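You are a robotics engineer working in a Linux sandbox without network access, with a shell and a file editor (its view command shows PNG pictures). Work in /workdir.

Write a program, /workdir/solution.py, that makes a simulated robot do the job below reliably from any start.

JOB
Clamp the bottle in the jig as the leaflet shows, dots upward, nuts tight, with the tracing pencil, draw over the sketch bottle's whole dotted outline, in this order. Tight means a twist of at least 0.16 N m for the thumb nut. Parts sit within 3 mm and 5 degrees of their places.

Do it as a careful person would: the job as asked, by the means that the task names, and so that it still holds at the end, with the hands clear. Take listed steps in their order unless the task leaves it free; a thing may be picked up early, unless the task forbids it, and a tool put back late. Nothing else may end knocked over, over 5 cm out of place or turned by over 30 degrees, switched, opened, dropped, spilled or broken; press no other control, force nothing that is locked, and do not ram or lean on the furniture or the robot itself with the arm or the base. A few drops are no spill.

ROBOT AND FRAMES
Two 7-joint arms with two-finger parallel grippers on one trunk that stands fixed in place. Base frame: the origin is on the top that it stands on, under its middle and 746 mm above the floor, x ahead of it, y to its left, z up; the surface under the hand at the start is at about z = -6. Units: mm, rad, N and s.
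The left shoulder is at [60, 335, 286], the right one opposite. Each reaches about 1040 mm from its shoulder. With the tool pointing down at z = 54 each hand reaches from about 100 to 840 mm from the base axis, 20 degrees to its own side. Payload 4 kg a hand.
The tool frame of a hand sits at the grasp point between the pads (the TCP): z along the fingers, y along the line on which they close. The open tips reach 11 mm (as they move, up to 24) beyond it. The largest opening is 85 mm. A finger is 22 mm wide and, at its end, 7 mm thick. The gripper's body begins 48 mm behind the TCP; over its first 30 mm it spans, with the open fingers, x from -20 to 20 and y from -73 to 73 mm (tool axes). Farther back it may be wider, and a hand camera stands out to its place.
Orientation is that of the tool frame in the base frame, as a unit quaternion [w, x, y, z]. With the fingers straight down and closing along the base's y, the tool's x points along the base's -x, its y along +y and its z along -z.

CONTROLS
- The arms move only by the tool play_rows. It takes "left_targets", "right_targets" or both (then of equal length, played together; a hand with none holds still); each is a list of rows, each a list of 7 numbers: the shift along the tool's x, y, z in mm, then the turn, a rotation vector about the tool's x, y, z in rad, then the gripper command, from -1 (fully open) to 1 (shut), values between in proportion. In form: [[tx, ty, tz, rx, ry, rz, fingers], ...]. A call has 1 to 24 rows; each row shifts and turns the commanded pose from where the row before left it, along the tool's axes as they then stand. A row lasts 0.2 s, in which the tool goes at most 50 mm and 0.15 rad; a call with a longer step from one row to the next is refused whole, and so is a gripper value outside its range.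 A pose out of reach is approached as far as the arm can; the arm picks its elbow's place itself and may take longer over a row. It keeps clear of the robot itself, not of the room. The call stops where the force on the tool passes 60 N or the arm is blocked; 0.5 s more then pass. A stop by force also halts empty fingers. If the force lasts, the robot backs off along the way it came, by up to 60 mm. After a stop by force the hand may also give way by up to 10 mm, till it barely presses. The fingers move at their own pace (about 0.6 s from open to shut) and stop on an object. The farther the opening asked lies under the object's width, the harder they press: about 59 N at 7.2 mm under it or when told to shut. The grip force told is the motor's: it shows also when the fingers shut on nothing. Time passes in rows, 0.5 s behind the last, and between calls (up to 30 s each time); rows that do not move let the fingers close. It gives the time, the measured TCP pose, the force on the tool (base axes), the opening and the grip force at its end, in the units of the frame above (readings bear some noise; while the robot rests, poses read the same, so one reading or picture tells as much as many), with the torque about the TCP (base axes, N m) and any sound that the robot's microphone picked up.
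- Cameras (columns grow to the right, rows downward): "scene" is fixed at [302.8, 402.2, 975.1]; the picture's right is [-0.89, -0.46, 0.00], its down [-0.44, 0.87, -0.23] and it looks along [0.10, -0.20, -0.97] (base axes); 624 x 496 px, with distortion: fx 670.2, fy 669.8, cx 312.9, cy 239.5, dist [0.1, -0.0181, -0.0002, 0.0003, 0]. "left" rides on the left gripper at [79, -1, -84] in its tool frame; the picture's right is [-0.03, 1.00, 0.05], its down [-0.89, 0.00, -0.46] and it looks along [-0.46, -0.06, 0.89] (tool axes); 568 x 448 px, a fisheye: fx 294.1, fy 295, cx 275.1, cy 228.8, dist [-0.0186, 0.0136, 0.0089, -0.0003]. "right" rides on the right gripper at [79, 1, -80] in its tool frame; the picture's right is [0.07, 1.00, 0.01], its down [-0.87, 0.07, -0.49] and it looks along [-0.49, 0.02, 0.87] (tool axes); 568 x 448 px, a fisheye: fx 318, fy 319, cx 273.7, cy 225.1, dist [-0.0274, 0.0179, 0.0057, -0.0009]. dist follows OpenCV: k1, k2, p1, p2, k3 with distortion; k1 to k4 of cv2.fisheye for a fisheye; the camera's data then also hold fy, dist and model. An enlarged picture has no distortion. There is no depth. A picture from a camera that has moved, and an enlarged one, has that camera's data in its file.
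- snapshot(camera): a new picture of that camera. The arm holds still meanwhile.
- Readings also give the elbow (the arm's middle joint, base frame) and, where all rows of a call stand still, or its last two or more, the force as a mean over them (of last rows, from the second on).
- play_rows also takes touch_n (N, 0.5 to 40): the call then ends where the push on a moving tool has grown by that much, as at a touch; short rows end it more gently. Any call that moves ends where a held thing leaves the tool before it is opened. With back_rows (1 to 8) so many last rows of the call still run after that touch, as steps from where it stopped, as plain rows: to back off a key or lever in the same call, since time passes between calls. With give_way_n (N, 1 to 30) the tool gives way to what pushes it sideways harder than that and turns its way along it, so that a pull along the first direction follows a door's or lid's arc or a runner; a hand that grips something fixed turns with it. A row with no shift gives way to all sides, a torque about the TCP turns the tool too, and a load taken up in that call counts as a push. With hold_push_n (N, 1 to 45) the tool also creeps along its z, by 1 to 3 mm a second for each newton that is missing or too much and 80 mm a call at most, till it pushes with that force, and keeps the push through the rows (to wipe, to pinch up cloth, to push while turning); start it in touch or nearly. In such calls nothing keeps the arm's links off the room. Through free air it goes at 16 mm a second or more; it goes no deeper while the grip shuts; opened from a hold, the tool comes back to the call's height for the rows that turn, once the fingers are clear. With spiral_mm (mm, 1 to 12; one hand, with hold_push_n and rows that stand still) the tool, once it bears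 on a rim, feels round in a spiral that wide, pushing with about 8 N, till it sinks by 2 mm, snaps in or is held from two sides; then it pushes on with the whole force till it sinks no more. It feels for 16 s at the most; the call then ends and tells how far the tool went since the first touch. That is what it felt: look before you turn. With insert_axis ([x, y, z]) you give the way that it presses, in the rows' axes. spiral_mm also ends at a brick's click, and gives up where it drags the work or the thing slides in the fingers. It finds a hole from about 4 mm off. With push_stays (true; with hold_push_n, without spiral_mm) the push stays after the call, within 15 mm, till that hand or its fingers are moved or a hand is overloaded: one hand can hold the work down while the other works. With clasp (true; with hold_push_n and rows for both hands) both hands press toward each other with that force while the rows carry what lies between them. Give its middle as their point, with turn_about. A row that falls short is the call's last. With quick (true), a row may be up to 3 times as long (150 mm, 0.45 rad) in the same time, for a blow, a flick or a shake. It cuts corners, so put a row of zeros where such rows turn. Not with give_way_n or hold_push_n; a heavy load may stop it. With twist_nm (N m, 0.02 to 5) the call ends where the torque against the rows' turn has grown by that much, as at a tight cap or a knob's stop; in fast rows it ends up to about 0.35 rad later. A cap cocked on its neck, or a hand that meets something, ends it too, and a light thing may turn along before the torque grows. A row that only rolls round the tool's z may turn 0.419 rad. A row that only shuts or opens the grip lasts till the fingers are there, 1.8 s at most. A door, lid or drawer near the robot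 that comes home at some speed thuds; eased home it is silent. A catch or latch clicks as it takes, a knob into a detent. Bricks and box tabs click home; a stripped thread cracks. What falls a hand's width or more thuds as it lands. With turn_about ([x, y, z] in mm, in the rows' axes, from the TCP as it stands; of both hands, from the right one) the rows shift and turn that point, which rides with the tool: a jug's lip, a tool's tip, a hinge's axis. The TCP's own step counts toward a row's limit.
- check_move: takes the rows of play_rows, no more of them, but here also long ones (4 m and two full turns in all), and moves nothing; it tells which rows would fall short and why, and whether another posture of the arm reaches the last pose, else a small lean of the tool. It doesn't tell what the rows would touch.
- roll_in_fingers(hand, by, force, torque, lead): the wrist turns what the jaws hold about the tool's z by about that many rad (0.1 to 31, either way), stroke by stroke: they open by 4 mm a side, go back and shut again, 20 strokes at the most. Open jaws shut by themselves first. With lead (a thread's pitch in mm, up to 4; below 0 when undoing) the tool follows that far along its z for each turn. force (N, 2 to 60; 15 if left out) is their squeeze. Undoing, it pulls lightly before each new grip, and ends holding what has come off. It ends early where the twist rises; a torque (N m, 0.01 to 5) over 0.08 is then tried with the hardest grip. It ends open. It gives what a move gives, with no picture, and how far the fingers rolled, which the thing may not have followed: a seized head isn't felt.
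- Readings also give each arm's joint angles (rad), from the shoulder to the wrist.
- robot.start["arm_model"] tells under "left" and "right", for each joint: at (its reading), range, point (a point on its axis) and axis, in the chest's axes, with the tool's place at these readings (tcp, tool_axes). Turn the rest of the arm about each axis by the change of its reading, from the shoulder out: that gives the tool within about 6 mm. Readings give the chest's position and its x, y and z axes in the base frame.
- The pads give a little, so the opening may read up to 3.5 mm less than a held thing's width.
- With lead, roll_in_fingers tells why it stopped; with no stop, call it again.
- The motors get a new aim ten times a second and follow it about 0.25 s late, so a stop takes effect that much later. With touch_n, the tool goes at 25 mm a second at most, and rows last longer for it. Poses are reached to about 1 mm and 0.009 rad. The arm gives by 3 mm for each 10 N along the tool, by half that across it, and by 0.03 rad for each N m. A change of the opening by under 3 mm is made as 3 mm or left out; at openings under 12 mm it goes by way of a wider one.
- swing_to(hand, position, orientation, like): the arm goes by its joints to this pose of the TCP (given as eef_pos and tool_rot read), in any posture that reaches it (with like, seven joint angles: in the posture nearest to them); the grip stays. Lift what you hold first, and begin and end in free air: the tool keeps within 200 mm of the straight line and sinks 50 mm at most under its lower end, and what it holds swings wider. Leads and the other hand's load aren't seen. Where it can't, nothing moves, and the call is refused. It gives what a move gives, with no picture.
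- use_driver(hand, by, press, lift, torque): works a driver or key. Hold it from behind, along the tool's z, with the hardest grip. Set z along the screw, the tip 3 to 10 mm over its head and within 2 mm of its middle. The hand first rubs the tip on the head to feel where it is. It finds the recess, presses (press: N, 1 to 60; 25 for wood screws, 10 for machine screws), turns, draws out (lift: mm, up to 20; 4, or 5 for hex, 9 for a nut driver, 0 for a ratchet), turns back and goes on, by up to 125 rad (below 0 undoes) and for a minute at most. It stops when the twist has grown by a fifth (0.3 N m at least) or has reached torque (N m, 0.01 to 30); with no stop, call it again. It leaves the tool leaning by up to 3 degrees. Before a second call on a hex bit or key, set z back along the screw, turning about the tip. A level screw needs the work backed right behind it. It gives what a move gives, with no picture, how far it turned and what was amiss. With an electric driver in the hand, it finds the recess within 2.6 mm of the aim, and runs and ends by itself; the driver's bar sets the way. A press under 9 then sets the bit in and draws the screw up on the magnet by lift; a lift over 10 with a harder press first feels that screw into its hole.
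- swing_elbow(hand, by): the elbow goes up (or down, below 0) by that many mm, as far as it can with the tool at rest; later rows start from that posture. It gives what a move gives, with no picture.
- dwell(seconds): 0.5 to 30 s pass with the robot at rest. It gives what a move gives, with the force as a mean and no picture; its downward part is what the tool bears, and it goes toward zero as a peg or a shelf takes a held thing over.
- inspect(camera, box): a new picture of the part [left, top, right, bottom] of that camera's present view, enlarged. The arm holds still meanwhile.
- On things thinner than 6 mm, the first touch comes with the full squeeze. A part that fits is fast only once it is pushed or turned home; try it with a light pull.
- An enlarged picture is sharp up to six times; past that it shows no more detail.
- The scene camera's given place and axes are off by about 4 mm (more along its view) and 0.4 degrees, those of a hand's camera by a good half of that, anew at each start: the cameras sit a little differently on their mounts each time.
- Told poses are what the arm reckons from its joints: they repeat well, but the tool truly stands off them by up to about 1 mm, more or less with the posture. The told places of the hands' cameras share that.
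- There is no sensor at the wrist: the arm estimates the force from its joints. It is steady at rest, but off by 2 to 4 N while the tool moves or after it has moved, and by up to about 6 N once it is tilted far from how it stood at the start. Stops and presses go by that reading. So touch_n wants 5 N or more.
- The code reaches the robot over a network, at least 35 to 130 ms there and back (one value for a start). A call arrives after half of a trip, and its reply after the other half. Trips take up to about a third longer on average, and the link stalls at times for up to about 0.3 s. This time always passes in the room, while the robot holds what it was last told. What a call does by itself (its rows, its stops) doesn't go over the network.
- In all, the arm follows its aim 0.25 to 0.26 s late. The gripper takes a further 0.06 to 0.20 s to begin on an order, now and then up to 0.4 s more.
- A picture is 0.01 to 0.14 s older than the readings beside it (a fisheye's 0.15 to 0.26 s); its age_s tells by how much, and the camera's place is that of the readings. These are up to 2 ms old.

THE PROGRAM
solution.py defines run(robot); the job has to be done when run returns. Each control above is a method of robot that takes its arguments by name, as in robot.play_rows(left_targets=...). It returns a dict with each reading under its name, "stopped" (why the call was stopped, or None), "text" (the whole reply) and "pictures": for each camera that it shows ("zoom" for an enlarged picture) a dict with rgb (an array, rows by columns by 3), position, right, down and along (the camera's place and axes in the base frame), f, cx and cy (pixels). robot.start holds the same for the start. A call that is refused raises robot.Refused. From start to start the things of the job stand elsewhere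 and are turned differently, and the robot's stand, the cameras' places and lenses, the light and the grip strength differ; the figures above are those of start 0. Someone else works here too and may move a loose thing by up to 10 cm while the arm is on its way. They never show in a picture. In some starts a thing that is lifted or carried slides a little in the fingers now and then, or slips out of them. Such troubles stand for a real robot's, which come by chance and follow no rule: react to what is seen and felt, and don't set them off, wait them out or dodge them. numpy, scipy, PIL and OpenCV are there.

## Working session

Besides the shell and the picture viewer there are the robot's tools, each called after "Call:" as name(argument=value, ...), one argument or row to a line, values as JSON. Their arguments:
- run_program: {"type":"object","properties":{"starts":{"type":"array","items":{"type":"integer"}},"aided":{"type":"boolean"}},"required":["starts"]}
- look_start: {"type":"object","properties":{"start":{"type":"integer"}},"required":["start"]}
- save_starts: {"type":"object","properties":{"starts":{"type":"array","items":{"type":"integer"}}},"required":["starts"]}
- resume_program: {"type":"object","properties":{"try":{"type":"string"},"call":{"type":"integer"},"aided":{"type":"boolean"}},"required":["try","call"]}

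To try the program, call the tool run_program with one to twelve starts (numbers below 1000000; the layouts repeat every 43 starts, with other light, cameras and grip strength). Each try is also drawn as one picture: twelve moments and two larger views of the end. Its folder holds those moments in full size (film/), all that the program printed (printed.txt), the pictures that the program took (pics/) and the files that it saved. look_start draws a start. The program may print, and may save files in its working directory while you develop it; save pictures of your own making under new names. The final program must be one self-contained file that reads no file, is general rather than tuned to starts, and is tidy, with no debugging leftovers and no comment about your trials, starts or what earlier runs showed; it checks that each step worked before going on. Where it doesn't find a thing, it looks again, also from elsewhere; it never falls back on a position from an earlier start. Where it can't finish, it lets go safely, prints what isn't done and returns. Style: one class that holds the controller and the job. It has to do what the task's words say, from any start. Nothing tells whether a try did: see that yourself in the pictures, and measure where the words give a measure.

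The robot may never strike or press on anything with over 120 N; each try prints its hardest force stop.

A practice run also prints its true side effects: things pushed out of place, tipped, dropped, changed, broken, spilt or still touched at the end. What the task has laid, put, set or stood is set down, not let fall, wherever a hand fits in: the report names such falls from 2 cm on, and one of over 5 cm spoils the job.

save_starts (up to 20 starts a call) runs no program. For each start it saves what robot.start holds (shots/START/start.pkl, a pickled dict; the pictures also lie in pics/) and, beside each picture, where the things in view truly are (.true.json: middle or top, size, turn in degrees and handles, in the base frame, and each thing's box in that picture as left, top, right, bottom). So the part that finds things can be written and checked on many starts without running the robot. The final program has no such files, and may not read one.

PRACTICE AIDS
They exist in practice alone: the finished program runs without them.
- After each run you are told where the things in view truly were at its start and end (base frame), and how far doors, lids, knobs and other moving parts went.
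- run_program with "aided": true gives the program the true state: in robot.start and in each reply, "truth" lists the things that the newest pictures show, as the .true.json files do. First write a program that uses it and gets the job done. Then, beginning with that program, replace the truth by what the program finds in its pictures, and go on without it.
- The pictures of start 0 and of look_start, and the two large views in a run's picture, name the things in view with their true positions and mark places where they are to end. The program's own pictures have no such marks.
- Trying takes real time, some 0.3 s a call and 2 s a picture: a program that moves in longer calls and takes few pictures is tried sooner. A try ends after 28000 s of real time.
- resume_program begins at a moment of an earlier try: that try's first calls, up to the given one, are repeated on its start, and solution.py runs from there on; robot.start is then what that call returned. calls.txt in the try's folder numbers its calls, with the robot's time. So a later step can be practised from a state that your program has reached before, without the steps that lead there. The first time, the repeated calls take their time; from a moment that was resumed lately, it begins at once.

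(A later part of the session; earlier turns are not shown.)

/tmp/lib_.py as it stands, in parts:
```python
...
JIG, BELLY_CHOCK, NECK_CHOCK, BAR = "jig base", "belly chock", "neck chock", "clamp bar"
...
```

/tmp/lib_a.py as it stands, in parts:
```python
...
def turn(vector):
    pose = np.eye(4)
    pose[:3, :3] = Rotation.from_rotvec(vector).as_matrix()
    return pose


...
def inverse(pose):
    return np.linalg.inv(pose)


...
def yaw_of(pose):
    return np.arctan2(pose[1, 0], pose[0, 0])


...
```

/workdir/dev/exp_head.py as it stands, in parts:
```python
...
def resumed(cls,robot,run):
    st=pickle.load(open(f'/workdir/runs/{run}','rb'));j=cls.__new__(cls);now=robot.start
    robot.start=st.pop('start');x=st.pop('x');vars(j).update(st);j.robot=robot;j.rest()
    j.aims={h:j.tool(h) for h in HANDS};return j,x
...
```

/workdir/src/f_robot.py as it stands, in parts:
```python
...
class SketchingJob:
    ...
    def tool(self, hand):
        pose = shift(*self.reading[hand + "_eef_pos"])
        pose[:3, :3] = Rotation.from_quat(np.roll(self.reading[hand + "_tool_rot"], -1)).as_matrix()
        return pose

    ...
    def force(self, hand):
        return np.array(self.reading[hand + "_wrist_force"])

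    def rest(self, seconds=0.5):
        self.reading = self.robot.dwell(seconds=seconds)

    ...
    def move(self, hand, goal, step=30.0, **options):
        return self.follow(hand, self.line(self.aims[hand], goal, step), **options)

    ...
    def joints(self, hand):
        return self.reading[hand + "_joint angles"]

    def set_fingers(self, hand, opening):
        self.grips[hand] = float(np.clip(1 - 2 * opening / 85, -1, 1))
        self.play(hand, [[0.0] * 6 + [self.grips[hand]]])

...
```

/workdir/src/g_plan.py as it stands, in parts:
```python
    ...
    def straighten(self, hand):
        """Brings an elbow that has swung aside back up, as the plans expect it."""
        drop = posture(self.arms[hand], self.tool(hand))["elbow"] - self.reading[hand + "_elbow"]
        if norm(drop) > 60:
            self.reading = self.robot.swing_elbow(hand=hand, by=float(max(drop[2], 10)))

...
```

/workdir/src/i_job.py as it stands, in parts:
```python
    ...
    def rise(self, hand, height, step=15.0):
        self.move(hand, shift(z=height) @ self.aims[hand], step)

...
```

```bash
cd /workdir && cat src/f_robot.py src/g_plan.py
```

```text
class Trouble(Exception):
    """A step didn't work."""


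class SketchingJob:
    """The controller of both arms, and the job that it does with them."""

    def __init__(self, robot):
        self.robot = robot
        self.reading = robot.start
        self.arms = {hand: arm_description(robot.start, hand) for hand in HANDS}
        self.mounts = {hand: self.arms[hand]["mount"] for hand in HANDS}
        self.grips = dict.fromkeys(HANDS, -1.0)
        self.aims = {hand: self.tool(hand) for hand in HANDS}
        self.trunk = trunk_spheres(self.arms.values())
        self.table = -6.0
        self.poses = {}
        self.held = {}
        self.homes = {}
        self.fitted = []
        self.lost = {}
        self.busy = None

    # ------------------------------------------------------------ readings and moves

    def tool(self, hand):
        pose = shift(*self.reading[hand + "_eef_pos"])
        pose[:3, :3] = Rotation.from_quat(np.roll(self.reading[hand + "_tool_rot"], -1)).as_matrix()
        return pose

    def opening(self, hand):
        return self.reading[hand + "_opening"]

    def force(self, hand):
        return np.array(self.reading[hand + "_wrist_force"])

    def rest(self, seconds=0.5):
        self.reading = self.robot.dwell(seconds=seconds)

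    def rows(self, hand, poses):
        steps = [inverse(a) @ b for a, b in zip(poses, poses[1:])]
        return [[*map(float, step[:3, 3]), *map(float, rotation_vector(step)), self.grips[hand]] for step in steps]

    def play(self, hand, rows, **options):
        self.reading = self.robot.play_rows(**{hand + "_targets": rows}, **options)
        return self.reading["stopped"]

    def line(self, start, goal, step):
        """Poses, one row apart, on the straight way from start to goal."""
        distance, angle = gap(start, goal)
        count = int(max(distance / step, angle / 0.14)) + 1
        change = inverse(start) @ goal
        return [start @ shift(*(change[:3, 3] * t)) @ turn(rotation_vector(change) * t)
                for t in np.arange(1, count + 1) / count]

    def follow(self, hand, poses, **options):
        """Plays poses that lie one row apart; gives the reason for a stop, or None."""
        for first in range(0, len(poses), 24):
            part = poses[first:first + 24]
            stopped = self.play(hand, self.rows(hand, [self.aims[hand], *part]), **options)
            distance, angle = gap(self.tool(hand), part[-1])
            if stopped or distance > 12 or angle > 0.08:
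                self.aims[hand] = self.tool(hand)
                return stopped or "the arm fell short"
            self.aims[hand] = shift(*0.4 * (self.tool(hand) - part[-1])[:3, 3]) @ part[-1]
        return None

    def move(self, hand, goal, step=30.0, **options):
        return self.follow(hand, self.line(self.aims[hand], goal, step), **options)

    def reaches(self, hand, poses):
        """Whether the robot says that the hand can go through the poses from where it is."""
        some = [poses[int(i)] for i in np.linspace(len(poses) - 1, 0, min(len(poses), 24))[::-1]]
        reply = self.robot.check_move(**{hand + "_targets": self.rows(hand, [self.aims[hand], *some])})
        return "fall short" not in reply["text"]

    def joints(self, hand):
        return self.reading[hand + "_joint angles"]

    def set_fingers(self, hand, opening):
        self.grips[hand] = float(np.clip(1 - 2 * opening / 85, -1, 1))
        self.play(hand, [[0.0] * 6 + [self.grips[hand]]])

    # ------------------------------------------------------------ pictures

    def view(self, camera, picture):
        """A picture with its camera's pose and the parts of the hand that screen it."""
        view = dict(picture, camera=camera, pose=told_camera_pose(picture), screens=[])
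        if camera in HANDS:
            view["tool"] = view["pose"] @ inverse(self.arms[camera]["mount"])
            view["pose"] = view["tool"] @ self.mounts[camera]
            view["screens"] = [(hand_solids(round(self.opening(camera)))[:7], view["tool"])]
        return view

    def lens(self, camera):
        """The camera's whole field as it stands now, without a new picture."""
        view = self.view(camera, self.robot.start["pictures"][camera])
        if camera in HANDS:
            view["pose"] = self.tool(camera) @ self.mounts[camera]
        return view

    def enlarge_box(self, camera, box):
        return self.view(camera, self.robot.inspect(camera=camera, box=[int(b) for b in box])["pictures"]["zoom"])

    def enlarge(self, camera, points, margin=8.0):
        """An enlarged view of the points with margin mm around them, or None if they are out of sight."""
        lens, points = self.lens(camera), np.atleast_2d(points)
        pixels = project(lens, points)
        pad = max(margin * lens["f"] / norm(points - lens["pose"][:3, 3]).mean(), 10)
        low = np.maximum(pixels.min(0) - pad, 0)
        high = np.minimum(pixels.max(0) + pad, lens["rgb"].shape[1::-1])
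        return self.enlarge_box(camera, [*low, *high]) if (high - low).min() >= 16 else None

    def calibrate(self, hand):
        """Finds how the hand's camera really sits, from where it sees the open pads; tells whether it could."""
        pads = pads_shape()
        halves = [pads["skin"][side * pads["skin"][:, 1] > 0] for side in (-1, 1)]
        views = [dict(self.enlarge(hand, carried(self.tool(hand), half), 11), screens=[]) for half in halves]
        tool = views[0]["tool"]
        frame = tool @ shift(10, 0, -8) @ turn(-0.6 * Y)
        seen = search_pose(pads, tool, views, frame, [7, 7, 12, 0, 0, 0])
        seen = search_pose(pads, seen, views, frame, [2, 2, 3, 0, 0, 0])
        seen, support = refine_pose(pads, seen, views, frame, [5, 5, 5, 0.005, 0.001, 0.005], reaches=(1.2, 0.8, 0.6))
        if support > 0.8:
            self.mounts[hand] = inverse(seen) @ tool @ self.mounts[hand]
        return support > 0.8

    # ------------------------------------------------------------ planning and travel

    def kit_spheres(self, without=()):
        """Points on all things that stand on the table, as spheres."""
        points = [carried(pose, SHAPES[name]["skin"]) for name, pose in self.poses.items() if name not in without]
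        radii = [8.0 if name == LEAFLET else 0.5 for name in self.poses if name not in without]
        return np.vstack([self.trunk, *[np.column_stack([p, np.full(len(p), r)]) for p, r in zip(points, radii)]])

    def other_arm(self, hand):
        other = HANDS[hand == "left"]
        return arm_spheres(self.arms[other], self.tool(other), self.reading[other + "_elbow"])

    def wall_room(self, stand):
        """How far, in mm, the wrist and a high elbow keep from the wall behind the leaflet and from what hangs on it."""
        if LEAFLET not in self.poses:
            return np.inf
        wrist, elbow = carried(inverse(self.poses[LEAFLET]), [stand["wrist"], stand["elbow"]])
        return min(80 - wrist[1], max(90 - elbow[1], 570 - elbow[2], elbow[0]))

    def margin(self, hand, tool, opening, spheres):
        """How comfortable a tool pose is: below 0 it can't be taken, and 30 is as good as any."""
        arm = self.arms[hand]
        stand = posture(arm, tool)
        margin = min(30, stand["spare"] - 4, 80 * (arm["limits"][6] - 0.08 - abs(stand["roll"])), self.wall_room(stand))
        return margin if margin < 0 else min(margin, 4 * clearance(arm, tool, opening, spheres) - 2)

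    def approach_margin(self, hand, tool, opening, spheres, rise):
        """The least margin on the way straight down to a tool pose from rise mm above it."""
        margin = np.inf
        for height in (0, rise / 3, rise):
            margin = min(margin, self.margin(hand, shift(z=height) @ tool, opening, spheres))
            if margin < 0:
                break
        return margin

    def route(self, hand, goal):
        """The roomiest of a few ways up, round and down to a goal, as legs of poses, and its clearance."""
        arm, start = self.arms[hand], self.aims[hand]
        spheres = np.vstack([self.kit_spheres(), self.other_arm(hand)])
        name, in_hand = self.held.get(hand, (None, None))
        hang = carried(in_hand, SHAPES[name]["skin"])[:, 2].max() if name else 25

        def room(tool):
            load = solid_clearance(SHAPES[name]["solids"], tool @ in_hand, spheres) if name else np.inf
            stand = posture(arm, tool)
            return min(clearance(arm, tool, self.opening(hand), spheres), load, 25 + self.wall_room(stand),
                       10 * stand["spare"], 500 * (arm["limits"][6] - abs(stand["roll"])))

        best, low = ([], -np.inf), self.table + 155 + hang
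        for height, radius in itertools.product((low, low + 70, self.table + 320 + hang), (None, 320, 250, 480)):
            stops = [within_reach(arm, at_height(pose, max(height, pose[2, 3]))) for pose in (start, goal)]
            if radius:
                stops[1:1] = [at_radius(arm, pose, radius) for pose in stops]
            rolls = [self.joints(hand)[6]] + [posture(arm, pose)["roll"] for pose in stops[1:]]
            across = [pose for a, b, roll in zip(stops, stops[1:], rolls) for pose in sweep(arm, a, b, roll)]
            least = min(map(room, across[:-1]), default=np.inf)
            if least > best[1]:
                best = self.line(start, stops[0], 45) + across + self.line(stops[-1], goal, 40), least
            if least > min(22, room(stops[0]) - 2, room(stops[-1]) - 2):
                break
        return best

    def travel(self, hand, goal):
        """Takes the hand through free air to a goal above the table."""
        distance, angle = gap(self.aims[hand], goal)
        poses, room = (self.line(self.aims[hand], goal, 30), np.inf) if distance < 15 and angle < 0.15 else self.route(hand, goal)
        if room < 3:
            raise Trouble(f"there is no clear way for the {hand} hand")
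        for first in range(0, len(poses), 12):
            if self.follow(hand, poses[first:first + 12]):
                self.straighten(hand)
                raise Trouble(f"the {hand} hand was stopped on its way")
            self.straighten(hand)
            self.check_hold(hand)

    def straighten(self, hand):
        """Brings an elbow that has swung aside back up, as the plans expect it."""
        drop = posture(self.arms[hand], self.tool(hand))["elbow"] - self.reading[hand + "_elbow"]
        if norm(drop) > 60:
            self.reading = self.robot.swing_elbow(hand=hand, by=float(max(drop[2], 10)))

    def choose_home(self, hand):
        """A waiting place for the hand, away from the work and out of the scene camera's way."""
        arm, leaflet = self.arms[hand], self.poses[LEAFLET]
        area = carried(leaflet, [(x, y, 20) for x in np.linspace(-420, 440, 16) for y in np.linspace(-420, -10, 8)])
        eye = told_camera_pose(self.robot.start["pictures"]["scene"])[:3, 3]
        rays = unit(area - eye)
        farthest = max(460, *[carried(inverse(leaflet), a["shoulder"])[0] + 40 for a in self.arms.values()])
        now = np.arctan2(*(self.aims[hand][:2, 3] - arm["shoulder"][:2])[::-1])
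        options = []
        for azimuth in np.linspace(-2.3, 2.3, 24):
            x, y = arm["shoulder"][:2] + 330 * np.array([np.cos(azimuth), np.sin(azimuth)])
            home = pointing_down(x, y, self.table + 250, azimuth)
            spheres = arm_spheres(arm, home, posture(arm, home)["elbow"])
            screened = (norm(np.cross(rays[:, None], spheres[:, :3] - eye)) < spheres[:, 3]).any(1).mean()
            crowded = np.mean(norm(area[:, :2] - [x, y]) < 240)
            if carried(inverse(leaflet), home[:3, 3])[0] < farthest and clearance(arm, home, 85, self.kit_spheres()) > 40:
                options.append((screened + 2 * crowded + 0.03 * abs(azimuth - now), azimuth, home))
        for _, _, home in sorted(options):
            if self.wall_room(posture(arm, home)) > 0 and self.route(hand, home)[1] > 15:
                return home
        return self.aims[hand]

    def go_home(self, hand):
        if hand not in self.homes:
            self.homes[hand] = self.choose_home(hand)
        if gap(self.aims[hand], self.homes[hand])[0] > 20:
            self.travel(hand, self.homes[hand])

    def seats(self, name):
        """The poses that a part may take in the jig, and how far above them its way in begins."""
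        crosswise = (np.pi / 2, -np.pi / 2)
        if name in NUTS:
            side = HOLE_OFFSET if name == NUTS[0] else -HOLE_OFFSET
            poses, rise = [flat_pose(STUD_X, side, BAR_IN_JIG + 24, a) for a in np.arange(12) * np.pi / 6], 30
        else:
            poses, rise = {
                BELLY_CHOCK: ([flat_pose(PEG_X, 0, PLATE_TOP, a) for a in crosswise], 45),
                NECK_CHOCK: ([flat_pose(STUD_X, 0, PLATE_TOP, a) for a in crosswise], 95),
                BAR: ([flat_pose(STUD_X, 0, BAR_IN_JIG, a) for a in crosswise], 55),
                BOTTLE: ([shift(z=BOTTLE_IN_JIG)], 75),
                PENCIL: ([flat_pose(33, 0, BOTTLE_IN_JIG + 20, a) for a in np.arange(12) * np.pi / 6], 50),
            }[name]
        return [self.poses[JIG] @ pose for pose in poses], rise

    def work_margin(self, hand, name, tool, rise, spheres):
        """The least margin of the tool while it sets a thing in the jig, screws it down or draws with it."""
        opening, further = SHAPES[name]["width"] + 10, []
        if name in NUTS:
            if tool[2, 2] > -0.999 or abs(posture(self.arms[hand], tool)["roll"]) > 1.4:
                return -1.0
            further = [tool @ turn(angle * Z) for angle in (-1.5, -0.75, 0.75, 1.5)]
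        elif name == PENCIL:
            further = [nudged(tool, self.poses[JIG], [x, y, 0, 0, 0, 0]) for x in (-28, 28) for y in (-18, 18)]
        margin = self.approach_margin(hand, tool, opening, spheres, rise)
        return margin if margin < 0 else min([margin, *[self.margin(hand, pose, opening, spheres) for pose in further]])

    def plan(self, name, pose, places, rise, hands=HANDS):
        """The best way to bring a thing from a pose to one of the places: its merit, hand, grip, gape and place."""
        shape = SHAPES[name]
        around = self.kit_spheres(without=[name, {BOTTLE: REST, PENCIL: PENCIL_BLOCK}.get(name)])
        beside = self.kit_spheres(without=[name, JIG, *self.fitted])
        best = dict(merit=-np.inf)
        for (cost, grip), hand in itertools.product(shape["grips"], hands):
            cost += 3 * (hand != self.busy)
            if 30 - cost <= best["merit"]:
                continue
            taking, gape = max((self.approach_margin(hand, pose @ grip, shape["width"] + gape, around, 45) * share, gape)
                               for gape, share in ((20, 1.0), (9, 0.6)))
            for place in places:
                if taking < 0 or taking - cost <= best["merit"]:
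                    break
                margin = min(taking, self.work_margin(hand, name, place @ grip, rise, beside))
                if margin >= 0 and margin - cost > best["merit"]:
                    best = dict(merit=margin - cost, hand=hand, grip=grip, gape=gape, place=place)
        return best
```

```bash
cd /workdir && cat src/h_look.py src/i_job.py; cat dev/build.sh dev/exp_head.py dev/x_job.py dev/x_nut.py dev/spy.py
```

```text
    # ------------------------------------------------------------ close looks

    def bodies(self, without):
        """The solids and poses of the things that may screen another one."""
        poses = dict(self.poses, **{name: self.tool(hand) @ pose for hand, (name, pose) in self.held.items()})
        return [(SHAPES[name]["solids"], pose) for name, pose in poses.items() if name not in (without, REST)]

    def move_record(self, name, pose):
        """Notes a thing's new pose, and that of what rides on it or stands under it."""
        change = pose @ inverse(self.poses.get(name, pose))
        for other in self.fitted if name == JIG else []:
            self.poses[other] = change @ self.poses[other]
        self.poses[name] = pose

    def sight(self, hand, name, details=(), tilt=0.0):
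        """Fits a thing close to where it is thought to be; tells whether it is there."""
        shape, pose, others = SHAPES[name], self.poses[name], self.bodies(name)
        view = self.enlarge(hand, carried(pose, shape["skin"]), 14)
        if view is None:
            return False
        pose = search_pose(shape, pose, [view], level(pose), [11, 11, 0, 0, 0, 4 / max(shape["radius"], 40)], others)
        pose = search_pose(shape, pose, [view], level(pose), [2, 2, 3, 0, 0, 0.01], others)
        pose, support = refine_pose(shape, pose, [view], level(pose), [3, 3, 2, tilt, tilt, 0.05], others)
        self.note("sight", name, round(support, 2), (inverse(self.poses[name]) @ pose)[:3, 3], np.degrees(rotation_vector(inverse(self.poses[name]) @ pose)))
        if support < 0.55:
            return False
        closer = self.enlarge(hand, carried(pose, details)) if len(details) else None
        if closer:
            before = pose
            pose, support = refine_pose(shape, pose, [closer], pose @ shift(*np.mean(details, 0)),
                                  [0.5, 0.5, 0, 0, 0, 0.002], others, reaches=(1.0, 0.8))
            self.note("  closer", round(support, 2), (inverse(before) @ pose)[:3, 3])
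        self.move_record(name, pose)
        return True

    def watch(self, hand, name, details=()):
        """Looks at a thing till it is seen at rest; tells whether it is still about where it was thought to be."""
        first, last = self.poses[name], None
        for _ in range(6):
            self.rest(0.7)
            if not self.sight(hand, name, details if last is not None else ()):
                self.search(name)
                return False
            if last is not None and gap(last, self.poses[name])[0] < 1.0:
                break
            last = self.poses[name]
        return gap(first, self.poses[name])[0] < 14

    def check_hold(self, hand):
        if hand in self.held and self.opening(hand) < SHAPES[self.held[hand][0]]["width"] * 0.35:
            name, in_hand = self.held.pop(hand)
            self.lost[name] = self.tool(hand) @ in_hand
            raise Trouble(f"the {name} slipped out of the fingers")

    def fit_in_hand(self, hand):
        """Finds how the held thing sits in the fingers."""
        self.check_hold(hand)
        name, expected = self.held[hand]
        shape = SHAPES[name]
        view = self.enlarge(hand, carried(self.tool(hand) @ expected, shape["skin"]), 10)
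        tool, fits = view["tool"], []
        for spans in ([1.5, 0, 1.5, 0, 0.02, 0], [10, 0, 10, 0, 0.2, 0]):
            pose = search_pose(shape, tool @ expected, [view], tool, spans)
            fits.append(refine_pose(shape, pose, [view], tool, [2, 1, 2, 0.01, 0.03, 0.01]))
        pose, support = fits[fits[1][1] > fits[0][1] + 0.08]
        self.note("in hand", name, [round(f[1], 2) for f in fits], (inverse(tool) @ pose)[:3, 3] - expected[:3, 3], np.degrees(rotation_vector(inverse(tool) @ pose @ inverse(expected))))
        if support < 0.5:
            raise Trouble(f"the {name} doesn't sit in the fingers as it should")
        self.held[hand] = name, inverse(tool) @ pose

    # ------------------------------------------------------------ taking and setting down

    def use(self, hand):
        """Clears the other hand away before this one sets to work."""
        if self.busy not in (hand, None):
            self.go_home(self.busy)
        self.busy = hand

    def settle(self, hand, goal, within=0.3):
        """Moves to a goal close by. The joints stick in very small moves, so it backs off before each correction."""
        for _ in range(5):
            self.move(hand, goal, 12)
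            self.rest()
            if norm((goal - self.tool(hand))[:3, 3] * [1, 1, 0.4]) < within:
                return
            self.move(hand, shift(1.2, 1.2, 2) @ goal)
        self.move(hand, goal)

    def wriggle(self, hand, width, force=8.0):
        """Presses the held thing down in a small spiral till it slips on."""
        self.play(hand, [[0.0] * 6 + [self.grips[hand]]] * 2, hold_push_n=force, spiral_mm=width,
                  insert_axis=[float(v) for v in -self.tool(hand)[2, :3]])
        self.aims[hand] = self.tool(hand)

    def feel(self, hand, goal, force=10.0):
        """Moves slowly toward a goal till something is touched; gives how far above the goal the tool ends."""
        self.move(hand, goal, 4, touch_n=force)
        return self.tool(hand)[2, 3] - goal[2, 3]

    def rise(self, hand, height, step=15.0):
        self.move(hand, shift(z=height) @ self.aims[hand], step)

    def take(self, name, plan):
        """Picks a thing up as planned; tells whether it is in the hand."""
        hand, grip, width = plan["hand"], plan["grip"], SHAPES[name]["width"]
        self.use(hand)
        self.set_fingers(hand, width + plan["gape"])
        planned = self.poses[name]
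        self.travel(hand, within_reach(self.arms[hand], shift(z=85) @ planned @ grip))
        if not self.watch(hand, name):
            return False
        if name in (*NUTS, PENCIL):
            self.poses[name] = self.poses[name] @ turn((yaw_of(planned) - yaw_of(self.poses[name])) * Z)
        goal = self.poses[name] @ grip
        if self.feel(hand, shift(z=45) @ goal) > 3 or self.feel(hand, goal) > 3:
            self.rise(hand, 60)
            raise Trouble(f"something is in the way of the {name}")
        self.settle(hand, goal, 0.35 if name in NUTS else 0.8)
        self.set_fingers(hand, 0)
        self.rest()
        if abs(self.opening(hand) - width) > 3:
            self.set_fingers(hand, width + plan["gape"])
            self.rise(hand, 60)
            return False
        self.held[hand] = name, inverse(self.tool(hand)) @ self.poses.pop(name)
        self.rise(hand, 45, 8)
        self.check_hold(hand)
        return True

    def fetch(self, name):
        """Picks a thing up in a grip that suits its place in the jig; gives the hand, and that place in the jig's frame."""
        for _ in range(6):
            plan = self.plan(name, self.poses[name], *self.seats(name))
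            self.note("plan", name, plan["merit"], plan.get("hand"), plan.get("gape"))
            if "hand" not in plan:
                raise Trouble(f"the {name} is out of reach")
            if self.take(name, plan):
                return plan["hand"], inverse(self.poses[JIG]) @ plan["place"]
        raise Trouble(f"the {name} couldn't be picked up")

    def let_go(self, hand, clear=60.0):
        name, in_hand = self.held.pop(hand)
        self.poses[name] = self.tool(hand) @ in_hand
        self.set_fingers(hand, self.opening(hand) + 10)
        self.rise(hand, clear, 10)

    def holding_at(self, hand, seat):
        """The tool pose that brings the held thing to a pose in the jig's frame."""
        return self.poses[JIG] @ seat @ inverse(self.held[hand][1])

    def bring_over(self, hand, seat, height, details=()):
        """Measures the jig and the held thing, and brings that to the height above the table, over its seat."""
        over = at_height(seat, height)
        for _ in range(3):
            tool = shift(z=70) @ self.holding_at(hand, over)
            spheres = np.vstack([self.kit_spheres(), self.other_arm(hand)])
            lookouts = [within_reach(self.arms[hand], shift(z=max(0, 60 - height)) @ tool @ shift(y=y)) for y in (-35, 35)]
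            self.travel(hand, max(lookouts, key=lambda pose: self.margin(hand, pose, self.opening(hand), spheres)))
            if self.watch(hand, JIG, details):
                break
        else:
            raise Trouble("the jig base isn't at rest")
        self.fit_in_hand(hand)
        above = self.holding_at(hand, over)
        self.move(hand, within_reach(self.arms[hand], at_height(above, self.aims[hand][2, 3] - 10)), 20)
        self.feel(hand, shift(z=8) @ above)
        self.fit_in_hand(hand)
        self.settle(hand, self.holding_at(hand, over))

    # ------------------------------------------------------------ building the jig

    def mount(self, name):
        """Sets a chock, the bottle or the clamp bar in its place."""
        hand, seat = self.fetch(name)
        entry = {BELLY_CHOCK: PEG_TOP, BOTTLE: BOTTLE_IN_JIG + 22}.get(name, STUD_TOP)
        pins = [(seat[0, 3], y, z) for y in (-HOLE_OFFSET, HOLE_OFFSET) for z in (entry - 20, entry)]
        self.bring_over(hand, seat, entry + 4, () if name == BOTTLE else pins)
        left = self.feel(hand, shift(z=-3) @ self.holding_at(hand, seat), 8) - 3
        if left > 4:
            self.wriggle(hand, 1.5)
            left = (self.tool(hand) - self.holding_at(hand, seat))[2, 3]
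        self.rest()
        self.note("left", left, (inverse(self.poses[JIG]) @ self.tool(hand) @ self.held[hand][1])[:3, 3])
        if left > 4:
            raise Trouble("stuck")
        self.let_go(hand, 85)
        self.rest()
        self.poses[name] = self.poses[JIG] @ seat
        self.sight(hand, name, tilt=0.03)
        self.fitted.append(name)
#!/bin/sh
# build.sh [experiment.py]: library + experiment, or the plain program
cd /workdir
if [ -n "$1" ]; then cat $(ls src/*.py | grep -v z_run) dev/exp_head.py "$1" > solution.py; else cat src/*.py > solution.py; fi
python3 -m py_compile solution.py && rm -rf __pycache__


import sys, pickle
sys.path.insert(0, '/workdir/dev')
from spy import Spy
np.set_printoptions(precision=2, suppress=True, linewidth=200)
import lay
def layout_of(start):
    tr=start['truth']
    def key(t):return (t['name'],round(t['centre'][0]),round(t['centre'][1]))
    def score(i):
        T=lay.truth(i);return sum(any(t['name']==u['name'] and abs(np.subtract(t['centre'][:2],u['centre'][:2])).max()<3 for u in T) for t in tr)
    return max(range(43),key=score)
def true_pose(t):
    x,y,z=t['centre'];a=np.radians(t['yaw']);n=t['name'];f=t['foot_top_z'][0]
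    if n=='sketch bottle':return flat_pose(x,y,z,a-np.pi/2)
    if n in('belly chock','neck chock','clamp bar'):return flat_pose(x,y,f,a+np.pi/2)
    return flat_pose(x,y,f,a)
def set_truth(j,T):
    nuts=list(NUTS)
    for t in T:
        n=t['name'];P=true_pose(t)
        if n=='thumb nut':
            if nuts:j.poses[nuts.pop(0)]=P
        elif n=='sketching leaflet':j.poses[LEAFLET]=P@shift(0,-t['size'][1]/2)
        elif n in SHAPES and n!=REST:j.poses[n]=P
    if BOTTLE in j.poses:j.poses[REST]=j.poses[BOTTLE]
    j.table=j.poses[JIG][2,3]
def resumed(cls,robot,run):
    st=pickle.load(open(f'/workdir/runs/{run}','rb'));j=cls.__new__(cls);now=robot.start
    robot.start=st.pop('start');x=st.pop('x');vars(j).update(st);j.robot=robot;j.rest()
    j.aims={h:j.tool(h) for h in HANDS};return j,x
def save_state(j,name,x=None):
    j.rest();j.robot.note('saved',name);pickle.dump({k:v for k,v in vars(j).items() if k not in('robot',)}|{'start':j.robot.start,'x':x},open(name,'wb'))
class Noted(SketchingJob):
    def note(s,*a):s.robot.note(*a)
class Aided(SketchingJob):
    def note(s,*a):s.robot.note(*a)
    def search(s,name):
        s.rest(2);s.robot.snapshot(camera='scene');T=list(s.robot.truth);s.robot.snapshot(camera=s.busy);T+=s.robot.truth
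        c=[true_pose(t) for t in T if t['name'] in name];s.note('search',name,len(c))
        s.move_record(name,min(c,key=lambda P:norm(P[:3,3]-s.poses[name][:3,3])))
def run(robot):
    robot=Spy(robot);j=Aided(robot);N=robot.note
    set_truth(j,lay.truth(layout_of(robot.start)))
    for h in HANDS:j.calibrate(h)
    for h in HANDS:j.go_home(h)
    for n in(BELLY_CHOCK,NECK_CHOCK,BOTTLE,BAR):j.mount(n)
    h,seat=j.fetch(NUTS[0])
    j.bring_over(h,seat,STUD_TOP+4,[(*seat[:2,3],z) for z in(STUD_TOP-12,STUD_TOP)])
    j.rest();N('saved');pickle.dump({k:v for k,v in vars(j).items() if k not in('robot',)}|{'start':robot.start,'x':(h,seat)},open('state.pkl','wb'))
    rel=lambda:(inverse(j.poses[JIG])@j.tool(h)@j.held[h][1])[:3,3]
    j.feel(h,j.holding_at(h,at_height(seat,STUD_TOP-8)),6);j.rest();N('touch',rel())
    for k in range(3):
        j.reading=robot.roll_in_fingers(hand=h,by=6.,lead=1.,force=15,torque=.2);N(rel(),j.reading['text'][-300:])
        j.enlarge(h,carried(j.tool(h)@j.held[h][1],SHAPES[NUTS[0]]['skin']),15)
def run(robot):
    robot=Spy(robot);N=robot.note;j,(h,seat)=resumed(Noted,robot,'018_start8/state.pkl')
    rel=lambda:(inverse(j.poses[JIG])@j.tool(h)@j.held[h][1])[:3,3]
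    def jig():
        robot.snapshot(camera='scene');N([(t['name'][:3],t['centre'],t['yaw']) for t in robot.truth if t['name'] in('jig base','thumb nut','clamp bar')])
    j.reading=robot.roll_in_fingers(hand=h,by=31.,lead=1.,force=15,torque=.22);N(rel());jig()
    j.grips[h]=1-2*36/85;j.aims[h]=j.tool(h)
    j.move(h,j.aims[h]@turn(-j.arms[h]['roll_sense']*j.joints(h)[6]*Z));j.straighten(h)
    j.rest();N('T0',j.reading[h+'_torque'])
    j.set_fingers(h,0)
    for k in range(14):
        j.rest();N(k,'yaw %.3f'%yaw_of(j.tool(h)),j.reading[h+'_torque'],j.force(h))
        if k%4==1:jig()
        if abs(j.reading[h+'_torque'][2])>.9:break
        j.move(h,j.aims[h]@turn(.04*Z))
    j.set_fingers(h,36);j.rest();N('T0',j.reading[h+'_torque']);j.rise(h,80);j.held={}
    j.set_fingers(h,0);J=j.poses[JIG];A=J@pointing_down(0,-85,34,0)
    if abs(posture(j.arms[h],A)['roll'])>2:A=A@turn(np.pi*Z)
    j.travel(h,shift(z=140)@A);j.feel(h,A);jig()
    for k in range(14):
        j.move(h,shift(*J[:3,1]*2.5)@j.aims[h]);N((inverse(J)@j.tool(h))[1,3].round(1),(j.force(h)@J[:3,:3]))
    jig();j.rise(h,100)
import json,time,os,glob,numpy as np
class Spy:
    """dev-only proxy: logs every call, its reply and the picture file it made"""
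    def __init__(s,robot):
        s._r=robot;s.start=robot.start;s.Refused=robot.Refused;s._f=open('spy.jsonl','w');s._n=0;s._t=time.time();s.truth=robot.start.get('truth')
        s._log('start',{},robot.start)
    def _log(s,name,kw,r):
        d={k:v for k,v in r.items() if k not in('pictures',)}
        if 'left_eef_pos' in d:d.pop('text',None)
        if r.get('truth'):s.truth=r['truth']
        if r.get('pictures'):
            fs=sorted(glob.glob('pics/*.png'),key=lambda f:int(f[5:].split('_')[0]))
            if fs:
                d['file']=fs[-1]
                for p in r['pictures'].values():p['file']=fs[-1]
        s._f.write(json.dumps({'n':s._n,'real':round(time.time()-s._t,1),'call':name,'kw':kw,'r':d},default=lambda o:o.tolist() if hasattr(o,'tolist') else str(o))+'\n');s._f.flush()
    def note(s,*a):
        s._f.write(json.dumps({'n':s._n,'note':' '.join(str(x) for x in a)})+'\n');s._f.flush()
    def __getattr__(s,name):
        f=getattr(s._r,name)
        def g(**kw):
            s._n+=1
            try:r=f(**kw)
            except s._r.Refused as e:
                s._log(name,kw,{'refused':str(e)});raise
            s._log(name,kw,r);return r
        return g
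```

```bash
cd /workdir && cat dev/show.py dev/vz.py dev/mont.py dev/lay.py dev/offplan.py; ls runs; cat runs/019*/printed.txt | tail -30; python3 dev/show.py 019 2>&1 | tail -70
```

```text
import sys,json,glob,os,numpy as np
# show.py rundir [from to] [-n notes only] [-j joints]
a=[x for x in sys.argv[1:] if not x.startswith('-')]
d=a[0] if os.path.isdir(a[0]) else sorted(glob.glob('/workdir/runs/'+a[0]+'*'))[-1]
lo,hi=(int(a[1]),int(a[2])) if len(a)>2 else (0,1e9)
std={'stopped','time','truth','taken','file','chest position','chest axes','arm_model','text'}
f=lambda v,n=1:'['+','.join(f'{x:.{n}f}' for x in v)+']'
for l in open(d+'/spy.jsonl'):
    e=json.loads(l)
    if not lo<=e['n']<=hi:continue
    if 'note' in e:print(e['n'],'#',e['note']);continue
    r=e['r'];kw=e['kw']
    ex={k:v for k,v in r.items() if k not in std and not k.startswith(('left_','right_')) and 'joints allow' not in k}
    if '-n' in sys.argv and (e['call']=='check_move' or not r.get('refused')):continue
    if e['call'] in('inspect','snapshot') and not r.get('refused'):
        if '-p' in sys.argv:print(e['n'],r.get('file'),kw['camera'])
        continue
    h=kw.get('hand') or ('left' if 'left_targets' in kw else 'right' if 'right_targets' in kw else None) or globals().get('h') or 'left'
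    s=f"{e['n']} {e['call'][:6]} {h[0]} "+' '.join(f'{k}={v}' for k,v in kw.items() if k not in('hand','left_targets','right_targets','orientation','like','position'))
    if h+'_eef_pos' in r:
        s+=f" t{r['time']} {f(r[h+'_eef_pos'])} F{f(r[h+'_wrist_force'])} o{r[h+'_opening']}/{r[h+'_finger_force']:.0f}"
        if '-j' in sys.argv:s+=' q'+f(r[h+'_joint angles'],2)
        if '-t' in sys.argv:s+=' T'+f(r[h+'_torque'],2)
        if '-q' in sys.argv:s+=' '+f(r[h+'_tool_rot'],3)
    if r.get('stopped'):s+=' STOP:'+str(r['stopped'])
    if ex:s+=' '+str(ex)
    print(s)
import json,glob,os,sys,numpy as np,cv2
from PIL import Image
def lib(*names):
    g={};t=''.join(open(f).read() for f in sorted(glob.glob('/workdir/src/*.py')) if not names or os.path.basename(f)[0] in names)
    f=f'/tmp/lib_{"".join(names)}.py';open(f,'w').write(t);exec(compile(t,f,'exec'),g)
    return g
def load(f,G):
    if not os.path.exists(f):
        r,n=f.split(':');f=glob.glob(f'/workdir/runs/{r}_*/pics/{int(n):03d}_*.png')[0]
    v=json.load(open(f[:-4]+'.json'));v['rgb']=np.array(Image.open(f).convert('RGB'));v['pose']=G['told_camera_pose'](v);v['screens']=[];v['file']=f
    return v
def overlay(G,v,items,others=(),k=1):
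    im=cv2.resize(v['rgb'],None,fx=k,fy=k,interpolation=cv2.INTER_CUBIC)
    for shape,pose in items:
        eye=v['pose'][:3,3];P,_=G['outline'](shape,G['carried'](np.linalg.inv(pose),eye));P=G['carried'](pose,P)
        P=P[~G['hidden'](P,eye,[(shape['solids'],pose),*v['screens'],*others])]
        for u in G['project'](v,P):
            if abs(u).max()<5000: cv2.circle(im,(int(((u[0]+.5)*k-.5)*16),int(((u[1]+.5)*k-.5)*16)),16,(0,255,0),-1,cv2.LINE_AA,4)
    return im
def mont(ims,cols,w,out='/tmp/m.png'):
    ims=[cv2.resize(i,None,fx=w/max(i.shape[:2]),fy=w/max(i.shape[:2]),interpolation=cv2.INTER_AREA) for i in ims]
    h=max(i.shape[0] for i in ims);M=np.zeros((h*((len(ims)+cols-1)//cols),w*cols,3),np.uint8)
    for k,i in enumerate(ims):M[h*(k//cols):h*(k//cols)+i.shape[0],w*(k%cols):w*(k%cols)+i.shape[1]]=i if i.ndim==3 else i[...,None]
    Image.fromarray(M).save(out)
def spy(run):
    d=run if os.path.isdir(run) else glob.glob(f'/workdir/runs/{run}_*')[0]
    return [json.loads(l) for l in open(d+'/spy.jsonl')]
def toolpose(run,n,h):
    from scipy.spatial.transform import Rotation
    last=None
    for e in spy(run):
        r=e.get('r',{})
        if h+'_eef_pos' in r:last=r
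        if r.get('file','').startswith(f'pics/{n:03d}_'):break
    q=last[h+'_tool_rot'];T=np.eye(4);T[:3,3]=last[h+'_eef_pos'];T[:3,:3]=Rotation.from_quat(q[1:]+q[:1]).as_matrix();return T,last[h+'_opening']
def survey(d,G,tags=None):
    import pickle
    out=[]
    for tag,v in pickle.load(open(d+'/views.pkl','rb')):
        if tags and tag not in tags:continue
        v['rgb']=np.array(Image.open(d+'/'+v['file']).convert('RGB'));v['tag']=tag
        v['screens']=[(G['hand_solids'](85)[:7],v['tool'])] if 'tool' in v else []
        out.append(v)
    return out
import sys
from PIL import Image,ImageDraw
# usage: mont.py cols width files...
c=int(sys.argv[1]);w=int(sys.argv[2]);fs=sys.argv[3:]
ims=[Image.open(f).convert('RGB') for f in fs]
ims=[i.resize((w,int(i.height*w/i.width)),Image.LANCZOS) if i.width>=i.height else i.resize((int(i.width*w/i.height),w),Image.LANCZOS) for i in ims]
h=max(i.height for i in ims)
M=Image.new('RGB',(w*c,h*((len(ims)+c-1)//c)))
d=ImageDraw.Draw(M)
for k,i in enumerate(ims):
    M.paste(i,(w*(k%c),h*(k//c)));d.text((w*(k%c)+3,h*(k//c)+2),fs[k].split('/')[-1][:-4],fill=(255,255,0))
M.save('/tmp/m.png')
import pickle,json,glob,numpy as np,cv2
def truth(i):
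    T={}
    for f in [f for k in range(4) for f in glob.glob(f'/workdir/shots/{i%43+43*k}/pics/*.true.json')]:
        for t in json.load(open(f))['things']:
            T[(t['name'],tuple(t['centre']))]=t
    for d in glob.glob('/workdir/runs/01[123]_start*'):
        if int(d.split('start')[1])%43==i%43:
            for l in open(d+'/spy.jsonl'):
                for t in json.loads(l).get('r',{}).get('truth') or []:
                    same=[u for u in T.values() if u['name']==t['name']]
                    if not same or t['name']=='thumb nut' and len(same)==1 and same[0]['centre']!=t['centre']:T[(t['name'],tuple(t['centre']))]=t
    return list(T.values())
if __name__=='__main__':
    col={'jig base':(90,90,90),'belly chock':(100,180,230),'neck chock':(30,50,100),'clamp bar':(0,0,255),'thumb nut':(0,180,200),'sketch bottle':(255,0,0),'bottle rest':(150,150,200),'pencil block':(200,200,0),'sketching leaflet':(0,150,0)}
    S=0.2;W=380;H=220
    M=np.full((H*9,W*5,3),255,np.uint8)
    names=set()
    for i in range(43):
        im=M[H*(i//5):H*(i//5+1),W*(i%5):W*(i%5+1)]
        P=lambda x,y:(int(W/2-y*S),int(H-45-x*S))
        cv2.rectangle(im,(0,0),(W-1,H-1),(0,0,0));cv2.putText(im,str(i),(3,15),0,.5,(0,0,0))
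        for b in [(60,330),(60,-330),(0,0)]:cv2.circle(im,P(*b),9,(0,0,0),-1)
        for t in truth(i):
            names.add((t['name'],tuple(t['size']) if t['name'] in col and 'leaf' not in t['name'] else 0,t['tilt'] if t['name'] in col else 0))
            a=np.radians(t['yaw']);sx,sy=t['size'][:2]
            if t['name']=='sketch bottle': sy=165
            if 'pencil'==t['name'][-6:] or 'art brush'==t['name']: continue
            R=np.array([[np.cos(a),-np.sin(a)],[np.sin(a),np.cos(a)]])
            pts=[P(*(R@np.array([u*sx/2,v*sy/2])+t['centre'][:2])) for u,v in[(1,1),(1,-1),(-1,-1),(-1,1)]]
            cv2.polylines(im,[np.array(pts)],True,col.get(t['name'],(200,0,200)),1)
            if t['name']=='jig base': cv2.line(im,pts[0],pts[1],(0,0,0),3)
    cv2.imwrite('/tmp/lay.png',M)
    for n in sorted(names,key=str):print(n)
import sys,pickle,time;sys.path.insert(0,'/workdir/dev')
from vz import *
G=lib();globals().update(G)
np.set_printoptions(precision=2,suppress=True,linewidth=200)
import lay
exec(open('/workdir/dev/exp_head.py').read().split('import lay')[1])
class Fake:
    def __init__(s,i):s.start=pickle.load(open(f'/workdir/shots/{i}/start.pkl','rb'))
def job(i):
    j=SketchingJob(Fake(i));j.reading=dict(j.reading);set_truth(j,lay.truth(i));return j
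def put(j,h,T):
    j.aims[h]=T;p=posture(j.arms[h],T);j.reading[h+'_eef_pos']=T[:3,3];j.reading[h+'_tool_rot']=np.roll(Rotation.from_matrix(T[:3,:3]).as_quat(),1)
    j.reading[h+'_elbow']=p['elbow'];j.reading[h+'_joint angles']=[0]*6+[p['roll']]
if __name__=='__main__':
  for i in map(int,sys.argv[1:]) if sys.argv[1:] else range(43):
    t=time.time();j=job(i);out=[]
    for h in HANDS:
        H=j.choose_home(h);out.append('stay' if H is j.aims[h] else '%4.1f'%yaw_of(H));put(j,h,H)
    for n in(BELLY_CHOCK,NECK_CHOCK,BOTTLE,BAR,*NUTS,PENCIL):
        if n not in j.poses:out.append('   ???  ');continue
        p=j.plan(n,j.poses[n],*j.seats(n))
        if 'hand' not in p:out.append('  NONE  ');j.poses[n]=j.seats(n)[0][0]
        else:
            out.append('%s%3.0f/%.1f'%(p['hand'][0].upper() if p['gape']>10 else p['hand'][0],p['merit'],np.arccos(min(1,-p['grip'][2,2]))));j.poses[n]=p['place'];j.busy=p['hand']
        j.fitted.append(n)
    print('%2d'%i,*out,'%.0fs'%(time.time()-t))
004_start1
006_start0
007_start0
008_start0
009_start0
010_start1
011_start16
011_start6
012_start0
012_start12
012_start130
012_start14
012_start17
012_start19
012_start2
012_start29
012_start4
012_start5
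012_start7
012_start8
013_start11
013_start13
013_start15
013_start22
013_start24
013_start25
013_start3
013_start31
013_start33
013_start35
013_start38
013_start42
014_start22
015_start20
015_start23
015_start34
016_start8
017_start8
018_start8
019_start8
18 dwell r seconds=0.5 t458.5 [444.9,-249.2,112.1] F[1.8,1.1,0.6] o23.1/71
18 # 5 yaw -0.713 [-0.05, 0.21, -0.08] [1.8 1.1 0.6]
19 # [('jig', [374.0, -271.0, 48.0], -133.0), ('cla', [419.0, -224.0, 70.0], -133.0), ('thu', [445.0, -249.0, 90.0], 153.0), ('thu', [300.0, 138.0, 5.0], -96.0)]
20 play_r r  t459.5 [445.0,-249.2,112.0] F[1.7,1.3,0.8] o23.1/71
21 dwell r seconds=0.5 t460.6 [445.0,-249.2,112.0] F[1.8,1.3,0.7] o23.1/70
21 # 6 yaw -0.754 [-0.15, 0.23, -0.11] [1.8 1.3 0.7]
22 play_r r  t461.4 [445.0,-249.3,112.0] F[0.5,1.7,1.8] o23.1/70
23 dwell r seconds=0.5 t462.6 [445.0,-249.4,112.0] F[0.8,1.8,1.7] o23.1/71
23 # 7 yaw -0.786 [-0.36, 0.14, -0.12] [0.8 1.8 1.7]
24 play_r r  t463.4 [445.0,-249.4,112.0] F[1.0,1.7,1.2] o23.1/71
25 dwell r seconds=0.5 t464.5 [445.1,-249.4,112.0] F[1.6,2.3,0.4] o23.1/71
25 # 8 yaw -0.827 [-0.39, 0.2, -0.15] [1.6 2.3 0.4]
26 play_r r  t465.3 [445.1,-249.5,112.0] F[1.1,1.7,1.1] o23.1/71
27 dwell r seconds=0.5 t466.4 [445.1,-249.6,112.0] F[1.0,2.1,1.0] o23.1/71
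27 # 9 yaw -0.867 [-0.39, 0.25, -0.06] [1.  2.1 1. ]
28 # [('jig', [374.0, -271.0, 48.0], -133.0), ('cla', [419.0, -224.0, 70.0], -134.0), ('thu', [445.0, -249.0, 89.0], 144.0), ('thu', [300.0, 138.0, 5.0], -96.0)]
29 play_r r  t467.4 [444.8,-249.2,112.0] F[0.9,1.4,1.9] o23.1/71
30 dwell r seconds=0.5 t468.5 [444.8,-249.2,112.0] F[0.7,2.0,2.0] o23.1/71
30 # 10 yaw -0.907 [-0.37, 0.21, -0.05] [0.7 2.  2. ]
31 play_r r  t469.3 [444.8,-249.5,112.0] F[1.9,1.8,1.0] o23.1/70
32 dwell r seconds=0.5 t470.5 [444.7,-249.5,112.0] F[2.0,1.6,1.0] o23.1/70
32 # 11 yaw -0.947 [-0.27, 0.34, -0.03] [2.  1.6 1. ]
33 play_r r  t471.4 [444.7,-248.7,112.0] F[0.9,-0.6,1.8] o23.1/71
34 dwell r seconds=0.5 t472.6 [444.7,-248.7,112.0] F[2.6,1.0,0.8] o23.1/71
34 # 12 yaw -0.986 [-0.1, 0.42, -0.1] [2.6 1.  0.8]
35 play_r r  t473.4 [444.7,-249.2,112.0] F[1.9,1.5,0.7] o23.1/71
36 dwell r seconds=0.5 t474.5 [444.7,-249.2,112.0] F[2.1,1.0,0.4] o23.1/71
36 # 13 yaw -1.027 [-0.28, 0.42, -0.04] [2.1 1.  0.4]
37 # [('jig', [374.0, -271.0, 48.0], -133.0), ('cla', [418.0, -224.0, 70.0], -133.0), ('thu', [445.0, -249.0, 89.0], 135.0), ('thu', [300.0, 138.0, 5.0], -96.0)]
38 play_r r  t475.4 [444.7,-249.4,112.0] F[0.7,1.3,0.5] o23.1/71
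39 play_r r  t476.5 [445.4,-249.1,111.9] F[-0.5,1.2,0.4] o36.0/0
40 dwell r seconds=0.5 t477.6 [445.4,-249.0,112.0] F[-0.3,1.1,0.4] o36.0/0
40 # T0 [-0.15, -0.01, -0.05]
41 play_r r  t479.6 [445.2,-249.0,191.8] F[1.1,0.4,0.2] o36.0/0
42 play_r r  t480.8 [445.1,-249.0,191.7] F[0.9,0.4,0.2] o0.0/55
43 play_r r  t483.8 [351.0,-220.4,181.9] F[1.4,1.1,1.0] o0.0/55
44 play_r r  t485.4 [315.9,-215.7,170.9] F[0.9,1.3,2.5] o0.0/56
45 play_r r touch_n=10.0 t490.9 [315.4,-215.8,77.6] F[0.7,1.9,2.0] o0.0/55
46 play_r r touch_n=10.0 t493.9 [315.2,-215.7,30.4] F[1.1,1.6,1.4] o0.0/56
47 # [('jig', [373.0, -271.0, 48.0], -133.0), ('cla', [418.0, -224.0, 70.0], -134.0), ('thu', [445.0, -249.0, 89.0], 133.0), ('thu', [300.0, 138.0, 5.0], -96.0)]
48 play_r r  t494.8 [316.6,-217.7,30.3] F[0.0,0.6,0.7] o0.0/55
48 # -83.3 [-0.44 -0.41  0.7 ]
49 play_r r  t495.7 [318.5,-219.2,30.2] F[0.1,1.0,1.0] o0.0/55
49 # -80.9 [-0.8 -0.6  1. ]
50 play_r r  t496.5 [320.5,-221.3,30.2] F[0.5,1.6,0.6] o0.0/55
50 # -78.0 [-1.52 -0.72  0.6 ]
51 play_r r  t497.3 [322.0,-222.7,30.1] F[0.5,2.5,1.5] o0.0/55
51 # -75.9 [-2.18 -1.33  1.5 ]
52 play_r r  t498.1 [324.1,-224.5,30.3] F[-1.8,2.2,1.2] o0.0/56
52 # -73.2 [-0.4  -2.81  1.2 ]
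53 play_r r  t498.9 [325.9,-226.2,30.1] F[0.7,2.1,0.3] o0.0/55
53 # -70.7 [-2.02 -0.91  0.3 ]
54 play_r r  t499.8 [327.6,-227.3,30.4] F[-0.2,1.9,1.9] o0.0/55
54 # -68.7 [-1.26 -1.43  1.9 ]
55 play_r r  t500.6 [329.5,-229.4,30.5] F[-1.6,2.5,0.7] o0.0/55
55 # -65.9 [-0.76 -2.87  0.7 ]
56 play_r r  t501.4 [331.6,-231.0,30.7] F[-0.9,1.2,0.6] o0.0/55
56 # -63.2 [-0.27 -1.47  0.6 ]
57 play_r r  t502.2 [333.1,-232.3,30.8] F[-1.2,2.5,1.6] o0.0/55
57 # -61.3 [-1.03 -2.58  1.6 ]
58 play_r r  t503.1 [334.8,-234.4,30.2] F[-0.4,2.6,0.5] o0.0/55
58 # -58.6 [-1.64 -2.06  0.5 ]
59 play_r r  t503.9 [336.9,-236.1,30.7] F[-0.8,2.2,1.8] o0.0/55
59 # -55.9 [-1.08 -2.08  1.8 ]
60 play_r r  t504.7 [338.6,-238.0,30.9] F[-1.0,3.0,0.9] o0.0/55
60 # -53.4 [-1.53 -2.77  0.9 ]
61 play_r r  t505.5 [340.4,-239.6,29.7] F[-0.8,1.7,0.1] o0.0/56
61 # -51.0 [-0.71 -1.74  0.1 ]
62 # [('jig', [394.0, -288.0, 48.0], -132.0), ('cla', [437.0, -239.0, 70.0], -132.0), ('thu', [465.0, -264.0, 89.0], 135.0), ('thu', [300.0, 138.0, 5.0], -96.0)]
63 play_r r  t507.8 [341.5,-239.6,130.2] F[0.4,-0.2,0.0] o0.0/55
```

```bash
cd /workdir && cat > dev/x_nut.py <<'EOF'
def run(robot):
    robot=Spy(robot);N=robot.note;j,(h,seat)=resumed(Noted,robot,'018_start8/state.pkl')
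    rel=lambda:(inverse(j.poses[JIG])@j.tool(h)@j.held[h][1])[:3,3]
    def jig():
        robot.snapshot(camera='scene');N([(t['name'][:3],t['centre'],t['yaw']) for t in robot.truth if t['name'] in('jig base','thumb nut')][:2])
    def txt():N([l for l in j.reading['text'].split('\n') if not l.startswith(('left_','right_','chest'))])
    for k in range(3):
        j.reading=robot.roll_in_fingers(hand=h,by=31.,lead=1.,force=15,torque=.22);N(rel());txt();jig()
    N([t for t in robot.truth if t['name']=='thumb nut'])
    j.grips[h]=1-2*36/85;j.aims[h]=j.tool(h)
    j.move(h,j.aims[h]@turn(-j.arms[h]['roll_sense']*j.joints(h)[6]*Z));j.straighten(h)
    j.rest();N('T0',j.reading[h+'_torque'])
    j.set_fingers(h,0)
    for k in range(14):
        j.rest();N(k,'yaw %.3f'%yaw_of(j.tool(h)),j.reading[h+'_torque'],j.force(h))
        if k%3==1:jig()
        if abs(j.reading[h+'_torque'][2])>.9:break
        j.move(h,j.aims[h]@turn(.08*Z))
    j.set_fingers(h,36);j.rest();N('T0',j.reading[h+'_torque']);j.rise(h,80)
EOF
dev/build.sh dev/x_nut.py
```

```text
(no output)
```

Call:
resume_program(
  try="018_start8",
  call=206,
  aided=true,
)

```text
start 8: the program ran to its end; ended at 602 s after 46 calls; force stops 0; side effects: jig pencil block was pushed out of place; picture: runs/020_start8/film.png
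truly, at the start (base frame, mm): jig base middle [379.0, -269.0, 48.0], turned -133.0 degrees; belly chock middle [226.0, -205.0, 13.0], turned -78.0 degrees; neck chock middle [392.0, -477.0, 18.0], turned -49.0 degrees; sketch bottle middle [504.0, -538.0, 36.0], turned -22.0 degrees; clamp bar middle [168.0, -77.0, 10.0], turned 95.0 degrees; thumb nut middle [260.0, -106.0, 5.0], turned -91.0 degrees; thumb nut middle [300.0, 138.0, 5.0], turned -96.0 degrees; tracing pencil middle [507.0, -354.0, 66.0], turned -38.0 degrees; bottle rest middle [507.0, -529.0, 15.0], turned -112.0 degrees; pencil block middle [507.0, -354.0, 21.0], turned -62.0 degrees; sketching leaflet middle [575.0, -5.0, 137.0], turned -43.0 degrees
truly, at the end (base frame, mm): jig base middle [420.0, -320.0, 48.0], turned -81.0 degrees; belly chock middle [427.0, -364.0, 33.0], turned -81.0 degrees; neck chock middle [411.0, -256.0, 38.0], turned -81.0 degrees; sketch bottle middle [420.0, -321.0, 57.0], turned 8.0 degrees; clamp bar middle [411.0, -256.0, 70.0], turned -82.0 degrees; thumb nut middle [447.0, -250.0, 89.0], turned -161.0 degrees; thumb nut middle [300.0, 138.0, 5.0], turned -96.0 degrees; tracing pencil middle [362.0, -472.0, 66.0], turned -56.0 degrees; pencil block middle [362.0, -472.0, 21.0], turned -48.0 degrees; sketching leaflet middle [610.0, 26.0, 137.0], turned -45.0 degrees; bottle rest middle [507.0, -529.0, 15.0], turned -112.0 degrees
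```

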